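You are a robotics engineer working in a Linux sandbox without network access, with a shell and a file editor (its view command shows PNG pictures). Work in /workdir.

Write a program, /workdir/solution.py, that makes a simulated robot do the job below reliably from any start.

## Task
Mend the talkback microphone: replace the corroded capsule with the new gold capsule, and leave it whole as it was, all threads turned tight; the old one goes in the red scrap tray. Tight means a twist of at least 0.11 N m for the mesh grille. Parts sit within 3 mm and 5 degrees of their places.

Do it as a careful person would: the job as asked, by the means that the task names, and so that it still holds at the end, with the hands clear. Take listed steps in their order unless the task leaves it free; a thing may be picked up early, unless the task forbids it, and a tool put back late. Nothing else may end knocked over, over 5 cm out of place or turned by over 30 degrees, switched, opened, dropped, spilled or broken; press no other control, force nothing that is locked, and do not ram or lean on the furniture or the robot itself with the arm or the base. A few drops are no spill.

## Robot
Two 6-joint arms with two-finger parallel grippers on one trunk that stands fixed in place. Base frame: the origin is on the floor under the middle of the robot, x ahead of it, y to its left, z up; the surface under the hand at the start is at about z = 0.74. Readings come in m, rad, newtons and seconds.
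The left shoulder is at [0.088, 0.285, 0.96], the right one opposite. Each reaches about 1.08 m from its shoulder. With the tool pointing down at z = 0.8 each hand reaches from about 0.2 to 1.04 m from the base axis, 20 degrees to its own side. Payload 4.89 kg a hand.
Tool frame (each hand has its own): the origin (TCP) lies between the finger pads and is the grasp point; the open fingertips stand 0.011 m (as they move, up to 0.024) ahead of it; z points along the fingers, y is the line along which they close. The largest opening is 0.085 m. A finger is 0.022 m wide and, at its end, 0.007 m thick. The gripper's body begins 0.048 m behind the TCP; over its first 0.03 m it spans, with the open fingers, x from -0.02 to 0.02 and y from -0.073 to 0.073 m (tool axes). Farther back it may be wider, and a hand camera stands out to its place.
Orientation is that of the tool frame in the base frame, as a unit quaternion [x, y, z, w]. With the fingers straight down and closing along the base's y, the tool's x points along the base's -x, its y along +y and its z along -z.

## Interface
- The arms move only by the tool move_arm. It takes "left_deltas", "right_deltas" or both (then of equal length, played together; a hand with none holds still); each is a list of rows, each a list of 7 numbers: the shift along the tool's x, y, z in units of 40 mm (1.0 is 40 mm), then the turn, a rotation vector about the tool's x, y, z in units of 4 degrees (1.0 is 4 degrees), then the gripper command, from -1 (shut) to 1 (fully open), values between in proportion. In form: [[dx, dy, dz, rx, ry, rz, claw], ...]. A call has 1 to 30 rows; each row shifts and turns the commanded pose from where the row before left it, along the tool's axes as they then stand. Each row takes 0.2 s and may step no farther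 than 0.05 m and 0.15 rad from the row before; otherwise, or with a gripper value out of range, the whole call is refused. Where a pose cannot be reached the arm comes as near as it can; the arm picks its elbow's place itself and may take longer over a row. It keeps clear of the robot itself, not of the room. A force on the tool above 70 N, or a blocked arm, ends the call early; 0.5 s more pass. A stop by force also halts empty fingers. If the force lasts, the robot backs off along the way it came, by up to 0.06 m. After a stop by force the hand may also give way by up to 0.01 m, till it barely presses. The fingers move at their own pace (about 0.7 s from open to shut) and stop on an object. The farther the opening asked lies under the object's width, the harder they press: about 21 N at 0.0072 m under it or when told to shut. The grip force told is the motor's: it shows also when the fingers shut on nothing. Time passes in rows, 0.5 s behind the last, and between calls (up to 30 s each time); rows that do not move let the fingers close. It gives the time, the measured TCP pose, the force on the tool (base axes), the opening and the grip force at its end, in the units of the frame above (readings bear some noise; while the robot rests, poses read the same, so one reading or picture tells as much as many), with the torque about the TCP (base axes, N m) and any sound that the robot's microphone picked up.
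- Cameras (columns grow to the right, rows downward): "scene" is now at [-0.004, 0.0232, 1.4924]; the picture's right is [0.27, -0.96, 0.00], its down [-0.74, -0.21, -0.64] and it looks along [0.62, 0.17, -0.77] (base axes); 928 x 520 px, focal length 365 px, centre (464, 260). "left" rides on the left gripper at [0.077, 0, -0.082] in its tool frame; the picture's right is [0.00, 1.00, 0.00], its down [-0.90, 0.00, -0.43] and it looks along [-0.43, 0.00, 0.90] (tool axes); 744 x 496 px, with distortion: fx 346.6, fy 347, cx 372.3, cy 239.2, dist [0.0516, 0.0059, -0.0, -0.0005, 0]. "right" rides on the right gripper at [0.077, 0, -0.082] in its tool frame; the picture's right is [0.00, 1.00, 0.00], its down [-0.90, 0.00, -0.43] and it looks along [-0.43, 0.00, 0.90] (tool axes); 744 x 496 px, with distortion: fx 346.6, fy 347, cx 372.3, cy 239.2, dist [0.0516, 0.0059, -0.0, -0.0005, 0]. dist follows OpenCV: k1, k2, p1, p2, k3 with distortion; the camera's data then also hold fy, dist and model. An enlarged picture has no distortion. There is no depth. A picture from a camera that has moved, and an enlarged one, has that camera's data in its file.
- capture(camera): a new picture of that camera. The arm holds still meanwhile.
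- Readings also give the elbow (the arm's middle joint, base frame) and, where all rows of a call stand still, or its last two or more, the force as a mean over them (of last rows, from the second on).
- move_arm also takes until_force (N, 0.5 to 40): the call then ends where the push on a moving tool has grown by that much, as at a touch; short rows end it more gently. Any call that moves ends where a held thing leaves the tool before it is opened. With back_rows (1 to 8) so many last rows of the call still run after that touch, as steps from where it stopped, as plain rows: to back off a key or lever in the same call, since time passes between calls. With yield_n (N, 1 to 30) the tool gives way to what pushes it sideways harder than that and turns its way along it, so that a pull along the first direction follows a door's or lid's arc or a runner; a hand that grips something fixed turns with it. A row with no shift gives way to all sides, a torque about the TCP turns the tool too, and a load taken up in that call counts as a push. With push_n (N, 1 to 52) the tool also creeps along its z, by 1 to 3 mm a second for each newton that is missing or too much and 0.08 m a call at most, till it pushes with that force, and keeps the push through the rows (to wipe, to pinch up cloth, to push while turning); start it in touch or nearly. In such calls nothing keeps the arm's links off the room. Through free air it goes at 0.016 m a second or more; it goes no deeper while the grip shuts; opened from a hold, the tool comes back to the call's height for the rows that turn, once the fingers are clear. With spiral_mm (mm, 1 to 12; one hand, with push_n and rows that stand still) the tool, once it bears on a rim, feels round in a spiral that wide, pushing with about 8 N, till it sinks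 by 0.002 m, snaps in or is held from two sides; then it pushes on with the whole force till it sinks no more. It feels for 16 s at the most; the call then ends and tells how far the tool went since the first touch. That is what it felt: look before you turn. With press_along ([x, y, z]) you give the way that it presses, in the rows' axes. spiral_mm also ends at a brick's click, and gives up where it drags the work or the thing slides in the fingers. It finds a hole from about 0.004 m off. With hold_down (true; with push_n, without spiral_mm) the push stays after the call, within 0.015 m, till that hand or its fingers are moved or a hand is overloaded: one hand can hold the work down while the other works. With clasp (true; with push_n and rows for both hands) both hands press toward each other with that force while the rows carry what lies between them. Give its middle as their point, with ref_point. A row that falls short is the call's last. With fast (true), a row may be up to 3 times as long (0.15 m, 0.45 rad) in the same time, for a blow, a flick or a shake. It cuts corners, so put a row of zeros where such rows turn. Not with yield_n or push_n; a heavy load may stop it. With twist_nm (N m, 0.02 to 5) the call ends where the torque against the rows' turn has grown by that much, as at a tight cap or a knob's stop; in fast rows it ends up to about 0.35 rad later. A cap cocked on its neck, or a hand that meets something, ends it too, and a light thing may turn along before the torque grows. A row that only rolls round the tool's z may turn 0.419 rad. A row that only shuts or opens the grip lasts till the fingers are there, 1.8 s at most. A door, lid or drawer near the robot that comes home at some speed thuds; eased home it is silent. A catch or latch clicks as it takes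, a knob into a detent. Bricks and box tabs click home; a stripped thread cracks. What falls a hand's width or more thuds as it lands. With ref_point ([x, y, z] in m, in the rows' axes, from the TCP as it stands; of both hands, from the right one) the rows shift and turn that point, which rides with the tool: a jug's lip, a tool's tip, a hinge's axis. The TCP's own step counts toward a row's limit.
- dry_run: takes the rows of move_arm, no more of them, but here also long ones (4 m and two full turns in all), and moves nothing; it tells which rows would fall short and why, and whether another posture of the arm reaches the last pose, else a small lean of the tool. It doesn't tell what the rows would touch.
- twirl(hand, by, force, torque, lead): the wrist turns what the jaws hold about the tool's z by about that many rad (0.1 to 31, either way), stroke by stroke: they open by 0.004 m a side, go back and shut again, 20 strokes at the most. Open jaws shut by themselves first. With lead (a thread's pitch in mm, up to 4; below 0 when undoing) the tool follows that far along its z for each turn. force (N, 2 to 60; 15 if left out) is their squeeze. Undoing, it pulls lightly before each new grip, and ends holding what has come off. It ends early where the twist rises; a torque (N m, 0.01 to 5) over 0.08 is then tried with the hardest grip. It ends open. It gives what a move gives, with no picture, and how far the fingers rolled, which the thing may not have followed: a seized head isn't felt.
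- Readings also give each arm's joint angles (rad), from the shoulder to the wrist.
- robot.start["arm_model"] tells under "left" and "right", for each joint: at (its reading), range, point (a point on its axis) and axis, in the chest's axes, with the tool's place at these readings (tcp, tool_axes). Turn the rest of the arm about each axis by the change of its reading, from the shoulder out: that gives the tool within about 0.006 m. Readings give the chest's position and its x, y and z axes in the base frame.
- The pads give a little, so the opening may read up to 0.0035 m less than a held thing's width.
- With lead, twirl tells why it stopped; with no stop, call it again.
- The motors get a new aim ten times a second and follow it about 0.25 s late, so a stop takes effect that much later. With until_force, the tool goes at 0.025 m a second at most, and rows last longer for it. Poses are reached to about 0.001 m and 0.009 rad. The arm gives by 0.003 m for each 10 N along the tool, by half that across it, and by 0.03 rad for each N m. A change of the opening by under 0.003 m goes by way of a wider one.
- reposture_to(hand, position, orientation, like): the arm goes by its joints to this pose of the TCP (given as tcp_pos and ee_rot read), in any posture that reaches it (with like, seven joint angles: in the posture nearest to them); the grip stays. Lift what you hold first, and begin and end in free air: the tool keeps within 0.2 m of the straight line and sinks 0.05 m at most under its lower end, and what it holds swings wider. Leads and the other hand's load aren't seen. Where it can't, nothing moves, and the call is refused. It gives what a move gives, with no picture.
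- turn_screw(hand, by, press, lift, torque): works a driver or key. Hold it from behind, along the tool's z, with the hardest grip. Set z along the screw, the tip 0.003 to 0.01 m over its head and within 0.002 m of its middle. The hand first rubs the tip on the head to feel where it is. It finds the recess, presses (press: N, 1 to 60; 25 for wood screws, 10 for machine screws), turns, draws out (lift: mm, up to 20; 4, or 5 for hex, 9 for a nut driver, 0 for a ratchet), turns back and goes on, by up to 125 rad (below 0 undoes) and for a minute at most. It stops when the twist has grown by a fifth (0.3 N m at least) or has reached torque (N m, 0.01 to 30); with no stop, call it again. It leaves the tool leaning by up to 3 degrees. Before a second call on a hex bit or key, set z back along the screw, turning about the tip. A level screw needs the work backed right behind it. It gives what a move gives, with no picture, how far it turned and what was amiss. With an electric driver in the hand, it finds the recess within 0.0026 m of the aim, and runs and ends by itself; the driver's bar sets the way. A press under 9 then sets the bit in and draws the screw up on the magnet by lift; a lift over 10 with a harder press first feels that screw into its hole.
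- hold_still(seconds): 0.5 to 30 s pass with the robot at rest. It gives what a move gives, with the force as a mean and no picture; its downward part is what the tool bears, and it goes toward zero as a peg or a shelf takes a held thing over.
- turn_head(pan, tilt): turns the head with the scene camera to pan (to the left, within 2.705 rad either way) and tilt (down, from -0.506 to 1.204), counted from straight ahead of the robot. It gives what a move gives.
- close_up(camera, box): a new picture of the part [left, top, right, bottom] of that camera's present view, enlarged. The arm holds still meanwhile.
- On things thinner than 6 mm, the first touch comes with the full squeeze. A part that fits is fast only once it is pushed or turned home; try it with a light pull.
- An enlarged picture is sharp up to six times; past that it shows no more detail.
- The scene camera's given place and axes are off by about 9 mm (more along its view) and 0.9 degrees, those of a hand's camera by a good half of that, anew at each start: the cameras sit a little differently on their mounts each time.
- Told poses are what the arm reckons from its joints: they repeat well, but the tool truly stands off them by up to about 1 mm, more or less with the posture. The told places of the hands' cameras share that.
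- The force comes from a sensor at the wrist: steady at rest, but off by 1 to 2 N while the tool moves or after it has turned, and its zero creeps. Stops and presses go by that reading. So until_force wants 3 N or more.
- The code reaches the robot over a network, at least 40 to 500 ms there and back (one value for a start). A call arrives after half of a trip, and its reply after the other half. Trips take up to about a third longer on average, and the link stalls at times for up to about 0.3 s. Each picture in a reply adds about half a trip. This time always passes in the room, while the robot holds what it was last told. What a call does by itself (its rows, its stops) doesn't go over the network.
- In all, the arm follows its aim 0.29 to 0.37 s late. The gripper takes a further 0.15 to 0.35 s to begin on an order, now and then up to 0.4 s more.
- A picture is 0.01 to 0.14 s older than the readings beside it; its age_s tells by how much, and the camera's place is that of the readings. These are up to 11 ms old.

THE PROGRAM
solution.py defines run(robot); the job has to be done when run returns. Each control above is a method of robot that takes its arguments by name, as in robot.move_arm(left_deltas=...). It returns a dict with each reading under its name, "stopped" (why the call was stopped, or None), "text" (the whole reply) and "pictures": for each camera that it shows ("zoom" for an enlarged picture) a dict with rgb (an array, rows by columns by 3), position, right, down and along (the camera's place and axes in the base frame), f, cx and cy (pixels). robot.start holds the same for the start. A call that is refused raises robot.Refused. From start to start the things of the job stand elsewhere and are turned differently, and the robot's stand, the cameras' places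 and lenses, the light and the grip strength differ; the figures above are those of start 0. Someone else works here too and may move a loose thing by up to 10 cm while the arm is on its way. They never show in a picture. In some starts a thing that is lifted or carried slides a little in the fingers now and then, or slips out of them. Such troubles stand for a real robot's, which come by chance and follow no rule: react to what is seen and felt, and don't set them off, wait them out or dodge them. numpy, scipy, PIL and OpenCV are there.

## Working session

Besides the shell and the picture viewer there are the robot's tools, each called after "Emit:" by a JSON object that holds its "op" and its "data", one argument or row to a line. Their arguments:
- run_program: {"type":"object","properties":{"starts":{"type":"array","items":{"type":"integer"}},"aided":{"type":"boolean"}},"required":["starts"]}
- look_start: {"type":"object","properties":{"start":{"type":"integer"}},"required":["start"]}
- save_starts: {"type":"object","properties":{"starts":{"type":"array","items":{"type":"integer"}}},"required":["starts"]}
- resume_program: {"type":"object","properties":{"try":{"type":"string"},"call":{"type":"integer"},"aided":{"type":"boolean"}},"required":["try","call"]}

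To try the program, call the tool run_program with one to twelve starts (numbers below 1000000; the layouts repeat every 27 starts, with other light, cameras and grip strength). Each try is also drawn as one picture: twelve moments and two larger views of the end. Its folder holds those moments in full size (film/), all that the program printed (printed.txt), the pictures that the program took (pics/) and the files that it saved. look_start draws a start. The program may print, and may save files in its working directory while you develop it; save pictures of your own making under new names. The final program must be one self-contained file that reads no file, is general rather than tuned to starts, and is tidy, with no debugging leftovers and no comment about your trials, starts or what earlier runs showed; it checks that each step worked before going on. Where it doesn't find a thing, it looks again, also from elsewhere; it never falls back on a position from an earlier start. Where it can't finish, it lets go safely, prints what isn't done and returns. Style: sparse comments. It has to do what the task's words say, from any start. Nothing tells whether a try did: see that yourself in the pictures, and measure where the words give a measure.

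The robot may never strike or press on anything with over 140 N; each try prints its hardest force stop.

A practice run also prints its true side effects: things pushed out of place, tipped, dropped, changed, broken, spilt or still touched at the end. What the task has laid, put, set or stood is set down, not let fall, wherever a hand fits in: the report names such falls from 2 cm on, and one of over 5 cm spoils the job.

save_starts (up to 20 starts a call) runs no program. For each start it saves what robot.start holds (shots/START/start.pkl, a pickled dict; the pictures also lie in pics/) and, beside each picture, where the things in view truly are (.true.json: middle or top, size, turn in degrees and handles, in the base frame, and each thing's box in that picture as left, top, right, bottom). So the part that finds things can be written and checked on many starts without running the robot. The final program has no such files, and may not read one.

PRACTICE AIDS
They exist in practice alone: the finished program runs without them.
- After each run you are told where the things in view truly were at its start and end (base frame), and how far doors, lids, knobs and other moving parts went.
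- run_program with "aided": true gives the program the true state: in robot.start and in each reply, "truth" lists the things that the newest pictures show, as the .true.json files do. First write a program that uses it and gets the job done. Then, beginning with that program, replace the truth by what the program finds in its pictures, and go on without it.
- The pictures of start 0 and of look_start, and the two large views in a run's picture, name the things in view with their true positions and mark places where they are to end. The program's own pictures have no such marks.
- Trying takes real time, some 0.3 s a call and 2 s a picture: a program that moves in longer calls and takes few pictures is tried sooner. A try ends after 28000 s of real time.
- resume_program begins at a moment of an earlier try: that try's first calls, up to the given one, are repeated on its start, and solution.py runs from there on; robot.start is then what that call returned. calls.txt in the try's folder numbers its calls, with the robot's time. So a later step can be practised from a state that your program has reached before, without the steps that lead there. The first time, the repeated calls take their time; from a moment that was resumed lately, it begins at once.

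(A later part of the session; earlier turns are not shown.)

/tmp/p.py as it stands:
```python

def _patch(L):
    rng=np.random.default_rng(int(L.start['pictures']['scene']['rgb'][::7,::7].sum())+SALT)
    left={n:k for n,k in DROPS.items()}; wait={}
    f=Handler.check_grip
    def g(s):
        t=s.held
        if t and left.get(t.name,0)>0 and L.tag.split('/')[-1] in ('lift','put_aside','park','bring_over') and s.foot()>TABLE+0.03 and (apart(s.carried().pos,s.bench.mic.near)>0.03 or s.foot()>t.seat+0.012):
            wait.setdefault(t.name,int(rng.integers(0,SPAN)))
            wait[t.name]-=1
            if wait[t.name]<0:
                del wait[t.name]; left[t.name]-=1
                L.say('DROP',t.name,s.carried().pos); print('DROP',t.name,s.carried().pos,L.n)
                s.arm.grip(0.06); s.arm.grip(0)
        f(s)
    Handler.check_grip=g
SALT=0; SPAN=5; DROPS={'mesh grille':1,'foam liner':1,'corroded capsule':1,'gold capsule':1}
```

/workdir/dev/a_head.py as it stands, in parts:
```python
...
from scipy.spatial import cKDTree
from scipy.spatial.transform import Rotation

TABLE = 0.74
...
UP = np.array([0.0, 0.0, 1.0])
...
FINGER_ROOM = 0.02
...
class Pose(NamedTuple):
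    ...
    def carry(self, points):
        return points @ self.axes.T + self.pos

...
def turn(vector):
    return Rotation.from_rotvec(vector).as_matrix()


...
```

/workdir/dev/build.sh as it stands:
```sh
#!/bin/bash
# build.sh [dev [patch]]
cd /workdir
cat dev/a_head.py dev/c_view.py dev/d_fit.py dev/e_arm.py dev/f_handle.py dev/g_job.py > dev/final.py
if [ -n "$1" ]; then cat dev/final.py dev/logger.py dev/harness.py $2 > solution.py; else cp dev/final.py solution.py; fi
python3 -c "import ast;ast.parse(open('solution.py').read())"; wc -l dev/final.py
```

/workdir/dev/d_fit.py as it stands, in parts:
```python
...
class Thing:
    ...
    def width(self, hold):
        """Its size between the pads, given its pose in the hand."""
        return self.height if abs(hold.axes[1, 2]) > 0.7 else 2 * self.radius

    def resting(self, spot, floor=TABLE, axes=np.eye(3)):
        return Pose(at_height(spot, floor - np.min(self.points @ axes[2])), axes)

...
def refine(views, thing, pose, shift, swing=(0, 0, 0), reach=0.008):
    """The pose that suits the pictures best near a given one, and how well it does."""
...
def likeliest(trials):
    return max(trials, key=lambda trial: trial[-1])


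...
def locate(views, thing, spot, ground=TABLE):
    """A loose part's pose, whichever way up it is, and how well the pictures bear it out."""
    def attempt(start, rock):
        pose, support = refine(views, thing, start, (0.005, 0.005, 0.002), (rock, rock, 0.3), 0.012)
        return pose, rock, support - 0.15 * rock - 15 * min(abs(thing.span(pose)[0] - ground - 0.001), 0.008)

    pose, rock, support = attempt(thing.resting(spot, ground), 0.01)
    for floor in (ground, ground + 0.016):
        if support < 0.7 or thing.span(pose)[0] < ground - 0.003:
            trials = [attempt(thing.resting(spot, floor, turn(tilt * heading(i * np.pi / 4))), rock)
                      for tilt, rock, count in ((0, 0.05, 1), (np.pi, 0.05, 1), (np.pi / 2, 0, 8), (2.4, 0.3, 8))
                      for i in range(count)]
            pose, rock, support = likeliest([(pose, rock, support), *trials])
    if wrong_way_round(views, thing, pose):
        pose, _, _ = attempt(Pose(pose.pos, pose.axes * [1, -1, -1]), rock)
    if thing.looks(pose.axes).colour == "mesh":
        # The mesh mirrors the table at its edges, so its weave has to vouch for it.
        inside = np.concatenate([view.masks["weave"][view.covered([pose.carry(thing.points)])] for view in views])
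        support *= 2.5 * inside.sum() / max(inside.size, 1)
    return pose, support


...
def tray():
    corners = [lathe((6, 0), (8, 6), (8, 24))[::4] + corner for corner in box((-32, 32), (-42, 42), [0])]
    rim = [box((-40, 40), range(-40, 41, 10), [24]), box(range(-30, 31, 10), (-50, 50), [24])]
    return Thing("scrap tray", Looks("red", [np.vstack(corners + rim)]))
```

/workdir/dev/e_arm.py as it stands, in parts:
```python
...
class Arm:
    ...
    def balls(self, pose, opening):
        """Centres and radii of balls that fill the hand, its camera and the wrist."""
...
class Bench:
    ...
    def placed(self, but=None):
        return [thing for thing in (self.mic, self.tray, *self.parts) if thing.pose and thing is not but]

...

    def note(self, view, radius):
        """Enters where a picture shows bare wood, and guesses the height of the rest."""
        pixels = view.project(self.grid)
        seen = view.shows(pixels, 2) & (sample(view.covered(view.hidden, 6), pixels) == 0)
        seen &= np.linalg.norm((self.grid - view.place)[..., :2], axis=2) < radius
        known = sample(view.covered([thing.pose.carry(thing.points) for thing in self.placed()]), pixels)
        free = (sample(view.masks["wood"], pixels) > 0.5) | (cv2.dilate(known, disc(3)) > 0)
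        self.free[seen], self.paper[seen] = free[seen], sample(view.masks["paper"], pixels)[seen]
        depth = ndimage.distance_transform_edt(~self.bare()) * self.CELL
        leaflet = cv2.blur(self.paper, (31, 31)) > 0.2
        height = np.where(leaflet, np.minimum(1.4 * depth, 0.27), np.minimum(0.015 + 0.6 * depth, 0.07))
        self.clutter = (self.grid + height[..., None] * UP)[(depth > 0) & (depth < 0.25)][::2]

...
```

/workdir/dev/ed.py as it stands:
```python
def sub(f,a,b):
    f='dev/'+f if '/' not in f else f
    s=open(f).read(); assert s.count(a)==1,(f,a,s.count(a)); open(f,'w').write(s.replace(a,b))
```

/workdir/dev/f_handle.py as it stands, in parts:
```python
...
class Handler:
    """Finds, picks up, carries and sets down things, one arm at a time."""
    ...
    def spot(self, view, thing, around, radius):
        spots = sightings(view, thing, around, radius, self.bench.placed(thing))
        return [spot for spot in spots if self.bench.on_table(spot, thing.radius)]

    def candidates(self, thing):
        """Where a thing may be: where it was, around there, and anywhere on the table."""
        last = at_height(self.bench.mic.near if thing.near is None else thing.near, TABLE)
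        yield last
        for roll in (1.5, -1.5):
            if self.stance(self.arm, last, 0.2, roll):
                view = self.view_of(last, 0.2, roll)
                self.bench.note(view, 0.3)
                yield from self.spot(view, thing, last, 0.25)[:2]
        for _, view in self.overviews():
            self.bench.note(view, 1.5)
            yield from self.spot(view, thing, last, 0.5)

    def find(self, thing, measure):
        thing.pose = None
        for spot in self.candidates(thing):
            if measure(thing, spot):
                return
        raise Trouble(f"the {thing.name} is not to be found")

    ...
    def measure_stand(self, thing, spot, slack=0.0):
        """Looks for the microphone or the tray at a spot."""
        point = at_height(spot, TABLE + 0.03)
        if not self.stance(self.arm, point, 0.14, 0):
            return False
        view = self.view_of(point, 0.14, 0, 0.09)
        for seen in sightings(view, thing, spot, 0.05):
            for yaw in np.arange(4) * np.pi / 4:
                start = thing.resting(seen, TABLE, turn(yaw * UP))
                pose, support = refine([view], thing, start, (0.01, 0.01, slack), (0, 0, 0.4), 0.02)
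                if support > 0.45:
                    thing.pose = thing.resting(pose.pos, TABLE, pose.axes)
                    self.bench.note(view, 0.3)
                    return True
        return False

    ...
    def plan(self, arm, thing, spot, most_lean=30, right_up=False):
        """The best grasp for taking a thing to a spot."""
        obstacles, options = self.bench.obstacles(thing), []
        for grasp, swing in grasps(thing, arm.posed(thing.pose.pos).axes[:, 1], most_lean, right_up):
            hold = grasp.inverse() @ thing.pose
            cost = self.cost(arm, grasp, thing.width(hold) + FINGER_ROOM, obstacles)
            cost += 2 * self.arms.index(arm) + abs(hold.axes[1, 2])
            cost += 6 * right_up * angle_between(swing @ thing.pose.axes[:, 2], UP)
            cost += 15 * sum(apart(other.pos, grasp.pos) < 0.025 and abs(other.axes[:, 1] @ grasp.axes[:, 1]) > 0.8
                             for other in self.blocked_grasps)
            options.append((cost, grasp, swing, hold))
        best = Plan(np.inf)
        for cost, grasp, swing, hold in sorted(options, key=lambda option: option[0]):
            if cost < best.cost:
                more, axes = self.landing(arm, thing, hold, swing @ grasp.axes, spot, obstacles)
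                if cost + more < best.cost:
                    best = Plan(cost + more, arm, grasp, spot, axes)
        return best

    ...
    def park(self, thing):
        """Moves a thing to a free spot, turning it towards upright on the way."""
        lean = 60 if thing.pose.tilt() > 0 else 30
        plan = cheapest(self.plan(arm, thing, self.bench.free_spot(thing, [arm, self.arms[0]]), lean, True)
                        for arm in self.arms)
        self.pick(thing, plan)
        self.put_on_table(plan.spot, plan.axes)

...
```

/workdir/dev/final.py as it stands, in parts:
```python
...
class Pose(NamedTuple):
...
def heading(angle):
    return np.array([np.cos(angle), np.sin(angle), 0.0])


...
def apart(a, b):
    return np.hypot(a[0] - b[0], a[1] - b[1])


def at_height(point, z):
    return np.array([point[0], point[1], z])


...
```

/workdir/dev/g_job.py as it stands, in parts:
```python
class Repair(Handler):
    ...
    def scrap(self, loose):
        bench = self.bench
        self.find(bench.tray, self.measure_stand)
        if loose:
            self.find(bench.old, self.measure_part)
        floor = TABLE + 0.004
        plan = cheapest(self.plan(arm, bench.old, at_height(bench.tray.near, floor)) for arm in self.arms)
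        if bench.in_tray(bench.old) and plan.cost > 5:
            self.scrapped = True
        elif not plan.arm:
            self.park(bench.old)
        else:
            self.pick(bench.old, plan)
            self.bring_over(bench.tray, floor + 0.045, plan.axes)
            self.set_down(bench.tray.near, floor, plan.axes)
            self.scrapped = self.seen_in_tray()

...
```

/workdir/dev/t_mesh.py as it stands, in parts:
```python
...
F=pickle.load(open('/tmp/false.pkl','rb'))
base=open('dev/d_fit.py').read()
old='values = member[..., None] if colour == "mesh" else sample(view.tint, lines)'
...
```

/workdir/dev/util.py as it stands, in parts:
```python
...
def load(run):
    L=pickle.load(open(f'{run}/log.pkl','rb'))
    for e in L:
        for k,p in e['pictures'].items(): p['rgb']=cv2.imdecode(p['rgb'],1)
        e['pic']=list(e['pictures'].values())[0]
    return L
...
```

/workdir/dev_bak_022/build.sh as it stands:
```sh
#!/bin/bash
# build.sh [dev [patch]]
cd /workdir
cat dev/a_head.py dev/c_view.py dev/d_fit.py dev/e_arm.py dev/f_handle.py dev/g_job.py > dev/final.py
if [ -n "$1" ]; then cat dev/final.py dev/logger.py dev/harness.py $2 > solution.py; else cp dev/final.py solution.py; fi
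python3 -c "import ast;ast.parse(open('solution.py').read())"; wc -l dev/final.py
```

View /workdir/v/m.png

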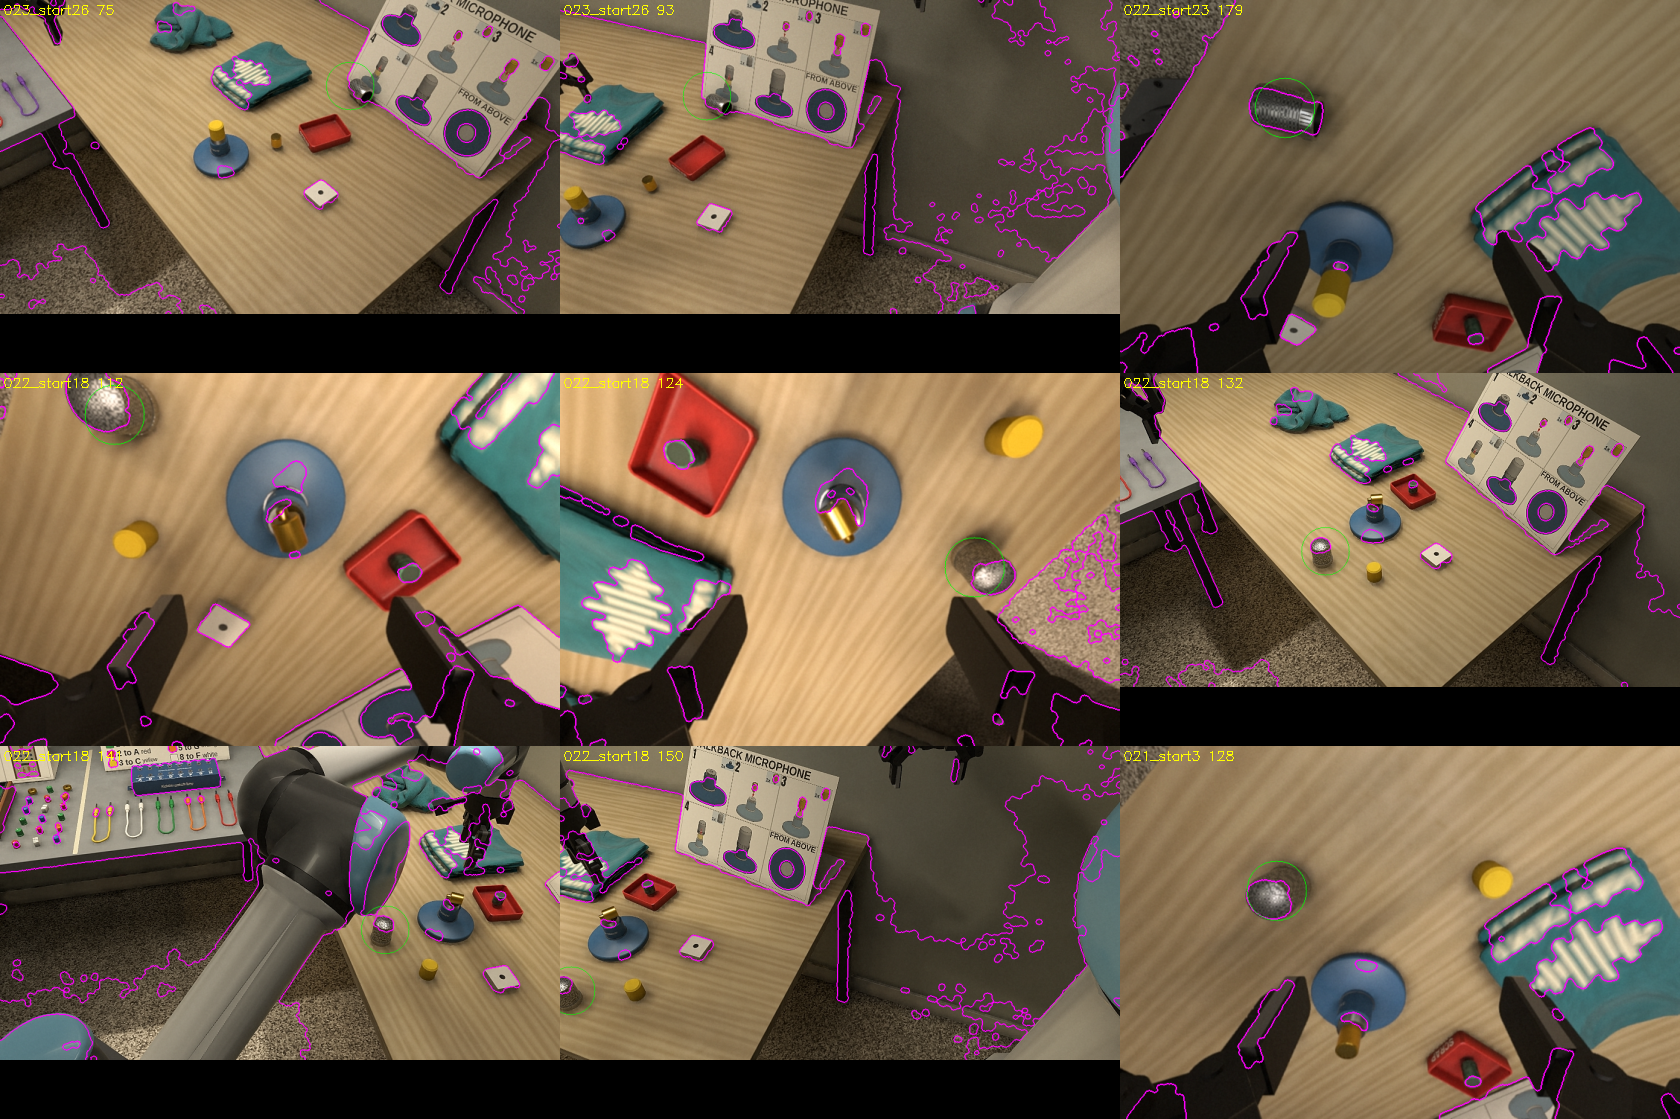

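```bash
cd /workdir && python3 - <<'E'
import sys; sys.path.insert(0,'dev')
from ed import sub
sub('d_fit.py','support *= 2.5 *','support *= 3 *')
f='f_handle.py'
sub(f,'yield from self.spot(view, thing, last, 0.25)[:2]','yield from self.spot(view, thing, last, 0.25)')
sub(f,'''            for yaw in np.arange(4) * np.pi / 4:
                start = thing.resting(seen, TABLE, turn(yaw * UP))
                pose, support = refine([view], thing, start, (0.01, 0.01, slack), (0, 0, 0.4), 0.02)
                if support > 0.45:
                    thing.pose = thing.resting(pose.pos, TABLE, pose.axes)
                    self.bench.note(view, 0.3)
                    return True
''','''            starts = [thing.resting(seen, TABLE, turn(i * np.pi / 4 * UP)) for i in range(4)]
            pose, support = likeliest(refine([view], thing, start, (0.01, 0.01, slack), (0, 0, 0.4), 0.02)
                                      for start in starts)
            if support > 0.5:
                thing.pose = thing.resting(pose.pos, TABLE, pose.axes)
                self.bench.note(view, 0.3)
                return True
''')
sub(f,'''            options.append((cost, grasp, swing, hold))
''','''            if not any(self.bench.meets_tray(*arm.balls(grasp, width + room)) for room in (0, FINGER_ROOM)):
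                options.append((cost, grasp, swing, hold))
''')
sub(f,'''            cost = self.cost(arm, grasp, thing.width(hold) + FINGER_ROOM, obstacles)
            cost += 2''','''            width = thing.width(hold)
            cost = self.cost(arm, grasp, width + FINGER_ROOM, obstacles)
            cost += 2''')
sub('e_arm.py','''    def note(self, view, radius):''','''    def meets_tray(self, centres, radii):
        return np.any(cdist(self.tray.pose.carry(self.tray.points), centres) < radii + 0.001)

    def note(self, view, radius):''')
sub('a_head.py','from scipy.spatial.transform','from scipy.spatial.distance import cdist\nfrom scipy.spatial.transform')
sub('g_job.py','plan.cost > 5:','plan.cost > 15:')
E
grep -n "tray.pose\|mic.pose\|stand.pose" dev/[e-g]_*.py
```

```text
dev/e_arm.py:186:        inside = np.all(np.abs(self.tray.pose.inverse().carry(thing.near)[:2]) < (0.03, 0.04))
dev/e_arm.py:190:        return np.any(cdist(self.tray.pose.carry(self.tray.points), centres) < radii + 0.001)
dev/f_handle.py:136:        mic.pose = None
dev/f_handle.py:138:            arm.mount, mic.pose = numbers[3:], mic.resting(guess + numbers[:3])
dev/f_handle.py:139:        return bool(mic.pose)
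dev/f_handle.py:305:            aim = stand.pose
dev/f_handle.py:312:            stand.pose = pose
```

```bash
cd /workdir && python3 - <<'E'
import sys; sys.path.insert(0,'dev')
from ed import sub
sub('e_arm.py','''        return np.any(cdist(self.tray.pose.carry(self.tray.points), centres) < radii + 0.001)''','''        tray = self.tray
        return tray.pose and np.any(cdist(tray.pose.carry(tray.points), centres) < radii + 0.001)''')
E
cat > dev/p_mix.py <<'E'

def _patch(L):
    rng=np.random.default_rng(int(L.start['pictures']['scene']['rgb'][::7,::7].sum())+SALT)
    mode=MODES[int(rng.integers(len(MODES)))]; print('MODE',mode)
    def say(*a): L.say(*a); print(*a,L.n)
    if mode=='invert':
        f=Handler.fetch; done=set()
        def g(s,t,*a):
            if t.name not in done and t.name in INVERT:
                done.add(t.name)
                for _ in range(2):
                    s.find(t,s.measure_part); t.pose=Pose(t.pose.pos,t.pose.axes*[1,-1,-1]); s.park(t)
                say('INVERTED',t.name)
            return f(s,t,*a)
        Handler.fetch=g
    if mode=='moved':
        def shift(s,t):
            d=heading(rng.uniform(0,6.3))*rng.uniform(0.03,0.1); say('SHIFT',t.name,d)
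            on=[p for p in s.bench.placed() if apart(p.near,t.near)<0.01]
            for p in on: p.pose=Pose(p.pose.pos+d,p.pose.axes)
            return d
        b=Handler.bring_over
        def g(s,stand,*a):
            if rng.random()<0.7: shift(s,stand)
            return b(s,stand,*a)
        Handler.bring_over=g
        st=Handler.straddle
        def h(s,t,plan):
            if rng.random()<0.25 and apart(t.near,s.bench.mic.near)<0.01:
                d=shift(s,s.bench.mic); plan=plan._replace(grasp=Pose(plan.grasp.pos+d,plan.grasp.axes))
            return st(s,t,plan)
        Handler.straddle=h
    if mode=='block':
        fs=Handler.put_on_table; n=[0]
        def g(s,spot,axes):
            if s.held is s.bench.liner and not n[0]:
                n[0]=1; t=s.bench.grille; spot=at_height(t.near,TABLE)+heading(rng.uniform(0,6.3))*rng.uniform(0,0.03); t._pose=None; say('BLOCK')
            return fs(s,spot,axes)
        Handler.put_on_table=g
E
(cat dev/p_mix.py; echo "SALT=0; MODES=['invert','moved','moved','block']; INVERT=['foam liner','mesh grille']") > /tmp/p.py; bash dev/build.sh dev /tmp/p.py
python3 - <<'E'
import pickle,numpy as np,glob
for d in sorted(glob.glob('/workdir/shots/*'),key=lambda d:int(d.split('/')[-1]))[:27]:
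    s=pickle.load(open(d+'/start.pkl','rb')); rng=np.random.default_rng(int(s['pictures']['scene']['rgb'][::7,::7].sum())); print(d.split('/')[-1],['invert','moved','moved','block'][int(rng.integers(4))],end='; ')
E
```

```text
1355 dev/final.py
0 moved; 1 moved; 2 moved; 3 block; 4 moved; 5 moved; 6 moved; 7 invert; 8 moved; 9 moved; 10 moved; 11 moved; 12 invert; 13 moved; 14 moved; 15 block; 16 invert; 17 moved; 18 block; 19 block; 20 invert; 21 invert; 22 moved; 23 moved; 24 moved; 25 invert; 26 moved; 
```

Emit:
{"op": "run_program", "data": {
  "starts": [7,12,20,25,3,15,0,2,5,11,22,26],
  "aided": true
}}

```text
start 7: the program ran to its end; ended at 1722 s after 662 calls; force stops 0; side effects: none; picture: runs/024_start7/film.png
truly, at the start (base frame, m): talkback microphone middle [0.646, 0.158, 0.774], turned -119.0 degrees; gold capsule middle [0.623, -0.074, 0.757], turned -5.0 degrees; mesh grille middle [0.646, 0.158, 0.828], turned -119.0 degrees; red scrap tray top [0.786, 0.001, 0.744], turned -132.0 degrees; microphone leaflet middle [0.855, -0.215, 0.873], turned -137.0 degrees; capsule holder middle [0.562, 0.039, 0.748], turned -135.0 degrees; folded teal t-shirt middle [0.944, 0.204, 0.771], turned -134.0 degrees; red scrap tray middle [0.786, 0.001, 0.752], turned -132.0 degrees; folded teal t-shirt middle [0.945, 0.208, 0.75], turned -136.0 degrees
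truly, at the end (base frame, m): talkback microphone middle [0.646, 0.158, 0.774], turned -119.0 degrees; foam liner middle [0.645, 0.159, 0.825], turned -134.0 degrees; mesh grille middle [0.506, 0.228, 0.761], turned -8.0 degrees; corroded capsule middle [0.786, 0.002, 0.761], turned -118.0 degrees; red scrap tray top [0.786, 0.001, 0.744], turned -132.0 degrees
MODE invert
INVERTED foam liner 152
Setback: the foam liner could not be stood up.
Setback: the foam liner could not be stood up.
Setback: the foam liner could not be stood up.
INVERTED mesh grille 418
Setback: the mesh grille could not be stood up.
Setback: the mesh grille is no longer where it was.
Setback: the mesh grille is no longer where it was.
Setback: the mesh grille is no longer where it was.
Setback: the mesh grille could not be stood up.
Setback: the mesh grille is no longer where it was.
Setback: the mesh grille is no longer where it was.
Setback: the mesh grille is no longer where it was.
Setback: the mesh grille is no longer where it was.
Not done: mesh grille screwed back on tight; last check.

start 12: the program ran to its end; ended at 1802 s after 761 calls; force stops 0; side effects: none; picture: runs/024_start12/film.png
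truly, at the start (base frame, m): talkback microphone middle [0.642, 0.057, 0.774], turned -139.0 degrees; gold capsule middle [0.761, 0.088, 0.757], turned -18.0 degrees; mesh grille middle [0.642, 0.057, 0.828], turned -139.0 degrees; red scrap tray top [0.752, -0.072, 0.744], turned -111.0 degrees; capsule holder middle [0.562, -0.032, 0.748], turned -135.0 degrees; red scrap tray middle [0.752, -0.072, 0.752], turned -111.0 degrees; microphone leaflet middle [0.852, -0.28, 0.873], turned -131.0 degrees
truly, at the end (base frame, m): talkback microphone middle [0.642, 0.057, 0.774], turned -139.0 degrees; foam liner middle [0.643, 0.058, 0.825], turned -17.0 degrees; gold capsule middle [0.642, 0.057, 0.817], turned -24.0 degrees; mesh grille middle [0.481, 0.044, 0.762], turned -133.0 degrees; corroded capsule middle [0.753, -0.071, 0.761], turned -172.0 degrees; red scrap tray top [0.752, -0.072, 0.744], turned -111.0 degrees
MODE invert
INVERTED foam liner 156
Setback: the foam liner could not be stood up.
Setback: the foam liner could not be stood up.
Setback: the foam liner could not be stood up.
Setback: the foam liner could not be stood up.
Setback: the foam liner could not be stood up.
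Setback: the foam liner could not be stood up.
INVERTED mesh grille 642
Setback: the mesh grille is no longer where it was.
Setback: the mesh grille is no longer where it was.
Setback: the mesh grille is no longer where it was.
Setback: the mesh grille is no longer where it was.
Setback: the mesh grille is no longer where it was.
Setback: the mesh grille is no longer where it was.
Setback: the mesh grille is no longer where it was.
Not done: mesh grille screwed back on tight; last check.

start 20: the program ran to its end; ended at 768 s after 321 calls; force stops 0; side effects: none; picture: runs/024_start20/film.png
truly, at the start (base frame, m): talkback microphone middle [0.693, 0.12, 0.774], turned -73.0 degrees; gold capsule middle [0.536, 0.235, 0.757], turned -114.0 degrees; mesh grille middle [0.693, 0.12, 0.828], turned -73.0 degrees; red scrap tray top [0.819, 0.019, 0.744], turned -152.0 degrees; capsule holder middle [0.562, 0.039, 0.748], turned -135.0 degrees; microphone leaflet middle [0.875, -0.214, 0.873], turned -136.0 degrees; folded teal t-shirt middle [0.944, 0.204, 0.771], turned -134.0 degrees
truly, at the end (base frame, m): talkback microphone middle [0.692, 0.12, 0.774], turned -88.0 degrees; gold capsule middle [0.692, 0.12, 0.817], turned -143.0 degrees; mesh grille middle [0.692, 0.12, 0.828], turned -84.0 degrees; corroded capsule middle [0.82, 0.018, 0.761], turned -59.0 degrees; red scrap tray top [0.819, 0.019, 0.744], turned -152.0 degrees
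MODE invert
INVERTED foam liner 161
Setback: the foam liner could not be stood up.
Setback: the mesh grille is no longer where it was.
The microphone is mended.

start 25: the program ran to its end; ended at 2247 s after 965 calls; force stops 0; side effects: none; picture: runs/024_start25/film.png
truly, at the start (base frame, m): talkback microphone middle [0.682, 0.107, 0.774], turned -76.0 degrees; gold capsule middle [0.785, -0.083, 0.757], turned 54.0 degrees; mesh grille middle [0.682, 0.107, 0.828], turned -76.0 degrees; red scrap tray top [0.882, -0.035, 0.744], turned -108.0 degrees; capsule holder middle [0.633, -0.032, 0.748], turned -135.0 degrees; microphone leaflet middle [0.941, -0.282, 0.873], turned -131.0 degrees; red scrap tray middle [0.882, -0.035, 0.752], turned -108.0 degrees
truly, at the end (base frame, m): talkback microphone middle [0.682, 0.107, 0.774], turned -76.0 degrees; foam liner middle [0.682, 0.108, 0.825], turned -120.0 degrees; gold capsule middle [0.682, 0.107, 0.817], turned 68.0 degrees; mesh grille middle [0.532, 0.05, 0.77], turned -34.0 degrees; corroded capsule middle [0.882, -0.036, 0.761], turned -105.0 degrees; red scrap tray top [0.882, -0.035, 0.744], turned -108.0 degrees
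MODE invert
INVERTED foam liner 169
Setback: the foam liner could not be stood up.
Setback: the foam liner is no longer where it was.
Setback: the foam liner could not be stood up.
Setback: the foam liner could not be stood up.
INVERTED mesh grille 449
Setback: the mesh grille could not be stood up.
Setback: the mesh grille could not be stood up.
Setback: the mesh grille could not be stood up.
Setback: the mesh grille could not be stood up.
Setback: the mesh grille could not be stood up.
Setback: the mesh grille could not be stood up.
Setback: the mesh grille could not be stood up.
Not done: mesh grille screwed back on tight; last check.

start 3: the program ran to its end; ended at 1434 s after 530 calls; force stops 0; side effects: none; picture: runs/024_start3/film.png
truly, at the start (base frame, m): talkback microphone middle [0.713, 0.161, 0.774], turned -100.0 degrees; gold capsule middle [0.644, -0.082, 0.757], turned -66.0 degrees; mesh grille middle [0.713, 0.161, 0.828], turned -100.0 degrees; red scrap tray top [0.883, 0.053, 0.744], turned -120.0 degrees; capsule holder middle [0.598, 0.074, 0.748], turned -135.0 degrees; microphone leaflet middle [0.947, -0.147, 0.873], turned -135.0 degrees; red scrap tray middle [0.883, 0.053, 0.752], turned -120.0 degrees; folded teal t-shirt middle [0.979, 0.24, 0.771], turned -134.0 degrees
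truly, at the end (base frame, m): talkback microphone middle [0.713, 0.161, 0.774], turned -100.0 degrees; foam liner middle [0.713, 0.161, 0.825], turned -100.0 degrees; mesh grille middle [0.635, 0.296, 0.762], turned -103.0 degrees; corroded capsule middle [0.884, 0.053, 0.761], turned -85.0 degrees; red scrap tray top [0.883, 0.053, 0.744], turned -120.0 degrees
MODE block
BLOCK 55
Setback: the place for the foam liner is not free.
Setback: the mesh grille could not be stood up.
Setback: the mesh grille is no longer where it was.
Setback: the mesh grille is no longer where it was.
Setback: the mesh grille is no longer where it was.
Setback: the mesh grille is no longer where it was.
Setback: the mesh grille is no longer where it was.
Setback: the mesh grille could not be stood up.
Setback: the mesh grille could not be stood up.
Setback: the mesh grille could not be stood up.
Setback: the mesh grille is no longer where it was.
Setback: the mesh grille is no longer where it was.
Not done: mesh grille screwed back on tight; last check.

start 15: the program ran to its end; ended at 1597 s after 646 calls; force stops 0; side effects: none; picture: runs/024_start15/film.png
truly, at the start (base frame, m): talkback microphone middle [0.702, 0.21, 0.774], turned -164.0 degrees; gold capsule middle [0.535, 0.042, 0.757], turned -41.0 degrees; mesh grille middle [0.702, 0.21, 0.828], turned -164.0 degrees; red scrap tray top [0.856, 0.087, 0.744], turned -144.0 degrees; capsule holder middle [0.598, 0.074, 0.748], turned -135.0 degrees; microphone leaflet middle [0.898, -0.17, 0.873], turned -130.0 degrees; red scrap tray middle [0.856, 0.087, 0.752], turned -144.0 degrees
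truly, at the end (base frame, m): talkback microphone middle [0.701, 0.21, 0.774], turned -164.0 degrees; foam liner middle [0.701, 0.21, 0.825], turned -164.0 degrees; mesh grille middle [0.559, 0.288, 0.77], turned -159.0 degrees; corroded capsule middle [0.856, 0.088, 0.761], turned -164.0 degrees; red scrap tray top [0.856, 0.087, 0.744], turned -144.0 degrees
MODE block
BLOCK 55
Setback: the place for the foam liner is not free.
Setback: the mesh grille could not be stood up.
Setback: the mesh grille could not be stood up.
Setback: the mesh grille could not be stood up.
Setback: the mesh grille could not be stood up.
Setback: the mesh grille could not be stood up.
Setback: the mesh grille could not be stood up.
Setback: the mesh grille could not be stood up.
Not done: mesh grille screwed back on tight; last check.

start 0: the program ran to its end; ended at 912 s after 400 calls; force stops 0; side effects: none; picture: runs/024_start0/film.png
truly, at the start (base frame, m): talkback microphone middle [0.644, 0.215, 0.774], turned -141.0 degrees; gold capsule middle [0.502, 0.062, 0.757], turned 114.0 degrees; mesh grille middle [0.644, 0.215, 0.828], turned -141.0 degrees; red scrap tray top [0.713, 0.069, 0.744], turned 37.0 degrees; capsule holder middle [0.562, 0.039, 0.748], turned -135.0 degrees; microphone leaflet middle [0.811, -0.158, 0.873], turned -135.0 degrees; red scrap tray middle [0.713, 0.069, 0.752], turned 37.0 degrees
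truly, at the end (base frame, m): talkback microphone middle [0.644, 0.215, 0.774], turned -141.0 degrees; foam liner middle [0.644, 0.215, 0.825], turned -141.0 degrees; mesh grille middle [0.492, 0.162, 0.762], turned -120.0 degrees; corroded capsule middle [0.713, 0.068, 0.761], turned -157.0 degrees; red scrap tray top [0.714, 0.069, 0.744], turned 37.0 degrees
MODE moved
SHIFT microphone [ 0.0366 -0.0716  0.    ] 16
Setback: the mesh grille is no longer where it was.
SHIFT scrap tray [ 0.0914 -0.0312  0.    ] 84
SHIFT microphone [0.0095 0.0967 0.    ] 141
Setback: the mesh grille is no longer where it was.
Setback: the mesh grille could not be stood up.
Setback: the place for the mesh grille is not free.
While freeing the hand: the place for the mesh grille is not free.
While freeing the hand: the place for the mesh grille is not free.
While freeing the hand: the place for the mesh grille is not free.
Setback: the mesh grille is no longer where it was.
Setback: the mesh grille is no longer where it was.
Setback: the mesh grille is no longer where it was.
Setback: the mesh grille is no longer where it was.
Setback: the mesh grille is no longer where it was.
Not done: mesh grille screwed back on tight; last check.

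start 2: the program ran to its end; ended at 1491 s after 529 calls; force stops 0; side effects: none; picture: runs/024_start2/film.png
truly, at the start (base frame, m): talkback microphone middle [0.78, 0.122, 0.774], turned -73.0 degrees; gold capsule middle [0.914, -0.108, 0.757], turned -86.0 degrees; mesh grille middle [0.78, 0.122, 0.828], turned -73.0 degrees; red scrap tray top [0.969, 0.102, 0.744], turned -149.0 degrees
truly, at the end (base frame, m): talkback microphone middle [0.78, 0.122, 0.774], turned -73.0 degrees; foam liner middle [0.78, 0.122, 0.825], turned -72.0 degrees; gold capsule middle [0.78, 0.122, 0.817], turned 154.0 degrees; mesh grille middle [0.745, 0.277, 0.761], turned -30.0 degrees; corroded capsule middle [0.969, 0.101, 0.761], turned -73.0 degrees; red scrap tray top [0.97, 0.102, 0.744], turned -149.0 degrees
MODE moved
Setback: the gold capsule is no longer where it was.
Setback: the mesh grille could not be stood up.
Setback: the mesh grille could not be stood up.
Setback: the mesh grille could not be stood up.
Setback: the mesh grille is no longer where it was.
Setback: the mesh grille is no longer where it was.
Setback: the mesh grille is no longer where it was.
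Setback: the mesh grille is no longer where it was.
Setback: the mesh grille is no longer where it was.
Setback: the mesh grille is no longer where it was.
Setback: the mesh grille is no longer where it was.
Not done: mesh grille screwed back on tight; last check.

start 5: the program ran to its end; ended at 777 s after 393 calls; force stops 0; side effects: none; picture: runs/024_start5/film.png
truly, at the start (base frame, m): talkback microphone middle [0.697, 0.161, 0.774], turned -160.0 degrees; gold capsule middle [0.709, -0.047, 0.757], turned 97.0 degrees; mesh grille middle [0.697, 0.161, 0.828], turned -160.0 degrees; red scrap tray top [0.871, -0.06, 0.744], turned -146.0 degrees; capsule holder middle [0.598, -0.067, 0.748], turned -135.0 degrees; microphone leaflet middle [0.881, -0.316, 0.873], turned -132.0 degrees; red scrap tray middle [0.871, -0.06, 0.752], turned -146.0 degrees
truly, at the end (base frame, m): talkback microphone middle [0.697, 0.161, 0.774], turned -160.0 degrees; foam liner middle [0.697, 0.16, 0.825], turned -159.0 degrees; mesh grille middle [0.722, -0.004, 0.762], turned -173.0 degrees; corroded capsule middle [0.873, -0.061, 0.761], turned -158.0 degrees; red scrap tray top [0.871, -0.06, 0.744], turned -146.0 degrees
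MODE moved
SHIFT microphone [0.0283 0.0363 0.    ] 16
Setback: the mesh grille is no longer where it was.
SHIFT microphone [0.0715 0.0302 0.    ] 57
Setback: the foam liner is no longer where it was.
SHIFT microphone [-0.0576 -0.0753  0.    ] 82
Setback: the corroded capsule is no longer where it was.
SHIFT microphone [-0.0541 -0.0403  0.    ] 95
Setback: the corroded capsule is no longer where it was.
SHIFT microphone [0.0137 0.0633 0.    ] 104
Setback: the corroded capsule is no longer where it was.
SHIFT scrap tray [ 0.048  -0.0257  0.    ] 120
Setback: the hand has no clear way.
Setback: the gold capsule is no longer where it was.
SHIFT microphone [0.005  0.0878 0.    ] 224
Setback: the mesh grille could not be stood up.
Setback: the mesh grille is no longer where it was.
Setback: the mesh grille is no longer where it was.
Setback: the mesh grille is no longer where it was.
Setback: the mesh grille is no longer where it was.
Setback: the mesh grille is no longer where it was.
Setback: the mesh grille is no longer where it was.
Not done: mesh grille screwed back on tight; last check.

start 11: the program ran to its end; ended at 2143 s after 887 calls; force stops 0; side effects: none; picture: runs/024_start11/film.png
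truly, at the start (base frame, m): talkback microphone middle [0.692, -0.279, 0.774], turned -169.0 degrees; gold capsule middle [0.435, -0.387, 0.757], turned -109.0 degrees; mesh grille middle [0.692, -0.279, 0.828], turned -169.0 degrees; red scrap tray top [0.621, -0.49, 0.744], turned -162.0 degrees; microphone leaflet middle [0.565, -0.689, 0.873], turned 178.0 degrees; red scrap tray middle [0.621, -0.49, 0.752], turned -162.0 degrees; capsule holder middle [0.525, -0.32, 0.748], turned -180.0 degrees
truly, at the end (base frame, m): talkback microphone middle [0.69, -0.279, 0.774], turned -167.0 degrees; foam liner middle [0.69, -0.279, 0.825], turned -171.0 degrees; gold capsule middle [0.69, -0.279, 0.817], turned -101.0 degrees; mesh grille middle [0.809, -0.159, 0.761], turned 159.0 degrees; corroded capsule middle [0.622, -0.491, 0.761], turned 177.0 degrees; red scrap tray top [0.621, -0.49, 0.744], turned -162.0 degrees; capsule holder middle [0.525, -0.32, 0.748], turned -180.0 degrees; microphone leaflet middle [0.565, -0.689, 0.873], turned 178.0 degrees; red scrap tray middle [0.621, -0.49, 0.752], turned -162.0 degrees
MODE moved
SHIFT microphone [-0.0937  0.0249  0.    ] 15
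Setback: the mesh grille is no longer where it was.
SHIFT microphone [0.0631 0.0145 0.    ] 111
Setback: the mesh grille could not be stood up.
Setback: the mesh grille could not be stood up.
Setback: the mesh grille could not be stood up.
Setback: the mesh grille is no longer where it was.
Setback: the mesh grille is no longer where it was.
Setback: the mesh grille could not be stood up.
Setback: the mesh grille could not be stood up.
Setback: the mesh grille could not be stood up.
Setback: the place for the mesh grille is not free.
While freeing the hand: the place for the mesh grille is not free.
While freeing the hand: the place for the mesh grille is not free.
While freeing the hand: the place for the mesh grille is not free.
Setback: the mesh grille is no longer where it was.
Setback: the mesh grille is no longer where it was.
Setback: the mesh grille could not be stood up.
Not done: mesh grille screwed back on tight; last check.

start 22: the program ran to its end; ended at 1100 s after 490 calls; force stops 0; side effects: none; picture: runs/024_start22/film.png
truly, at the start (base frame, m): talkback microphone middle [0.691, -0.286, 0.774], turned 158.0 degrees; gold capsule middle [0.515, -0.299, 0.757], turned -116.0 degrees; mesh grille middle [0.691, -0.286, 0.828], turned 158.0 degrees; red scrap tray top [0.606, -0.503, 0.744], turned -90.0 degrees; capsule holder middle [0.525, -0.37, 0.748], turned -180.0 degrees; red scrap tray middle [0.606, -0.503, 0.752], turned -90.0 degrees; microphone leaflet middle [0.539, -0.737, 0.873], turned 176.0 degrees
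truly, at the end (base frame, m): talkback microphone middle [0.691, -0.286, 0.774], turned 158.0 degrees; foam liner middle [0.69, -0.286, 0.825], turned 159.0 degrees; gold capsule middle [0.691, -0.286, 0.817], turned -116.0 degrees; mesh grille middle [0.565, -0.189, 0.761], turned 116.0 degrees; corroded capsule middle [0.607, -0.502, 0.761], turned 113.0 degrees; red scrap tray top [0.606, -0.503, 0.744], turned -90.0 degrees; capsule holder middle [0.525, -0.37, 0.748], turned -180.0 degrees; red scrap tray middle [0.606, -0.503, 0.752], turned -90.0 degrees
MODE moved
SHIFT scrap tray [0.0413 0.0729 0.    ] 74
SHIFT microphone [0.0089 0.0796 0.    ] 108
SHIFT microphone [0.0374 0.0369 0.    ] 143
Setback: the mesh grille could not be stood up.
Setback: the mesh grille is no longer where it was.
Setback: the mesh grille is no longer where it was.
Setback: the mesh grille is no longer where it was.
Setback: the mesh grille is no longer where it was.
Setback: the mesh grille could not be stood up.
Setback: the mesh grille is no longer where it was.
Setback: the mesh grille could not be stood up.
Setback: the mesh grille is no longer where it was.
Setback: the mesh grille is no longer where it was.
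Not done: mesh grille screwed back on tight; last check.

start 26: the program ran to its end; ended at 1643 s after 694 calls; force stops 0; side effects: none; picture: runs/024_start26/film.png
truly, at the start (base frame, m): talkback microphone middle [0.693, 0.229, 0.774], turned -123.0 degrees; gold capsule middle [0.734, 0.109, 0.757], turned -140.0 degrees; mesh grille middle [0.693, 0.229, 0.828], turned -123.0 degrees; red scrap tray top [0.774, 0.002, 0.744], turned -152.0 degrees; microphone leaflet middle [0.89, -0.258, 0.873], turned -139.0 degrees; capsule holder middle [0.598, 0.004, 0.748], turned -135.0 degrees; red scrap tray middle [0.774, 0.002, 0.752], turned -152.0 degrees
truly, at the end (base frame, m): talkback microphone middle [0.693, 0.229, 0.774], turned -123.0 degrees; foam liner middle [0.692, 0.229, 0.825], turned -123.0 degrees; gold capsule middle [0.693, 0.229, 0.817], turned -125.0 degrees; mesh grille middle [0.757, 0.38, 0.762], turned -112.0 degrees; corroded capsule middle [0.774, 0.001, 0.761], turned -138.0 degrees; red scrap tray top [0.774, 0.002, 0.744], turned -152.0 degrees
MODE moved
Setback: the gold capsule is no longer where it was.
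SHIFT microphone [-0.0409  0.0677  0.    ] 150
Setback: the mesh grille could not be stood up.
Setback: the mesh grille could not be stood up.
Setback: the mesh grille could not be stood up.
Setback: the mesh grille could not be stood up.
Setback: the mesh grille could not be stood up.
Setback: the mesh grille could not be stood up.
Setback: the mesh grille could not be stood up.
Not done: mesh grille screwed back on tight; last check.
```

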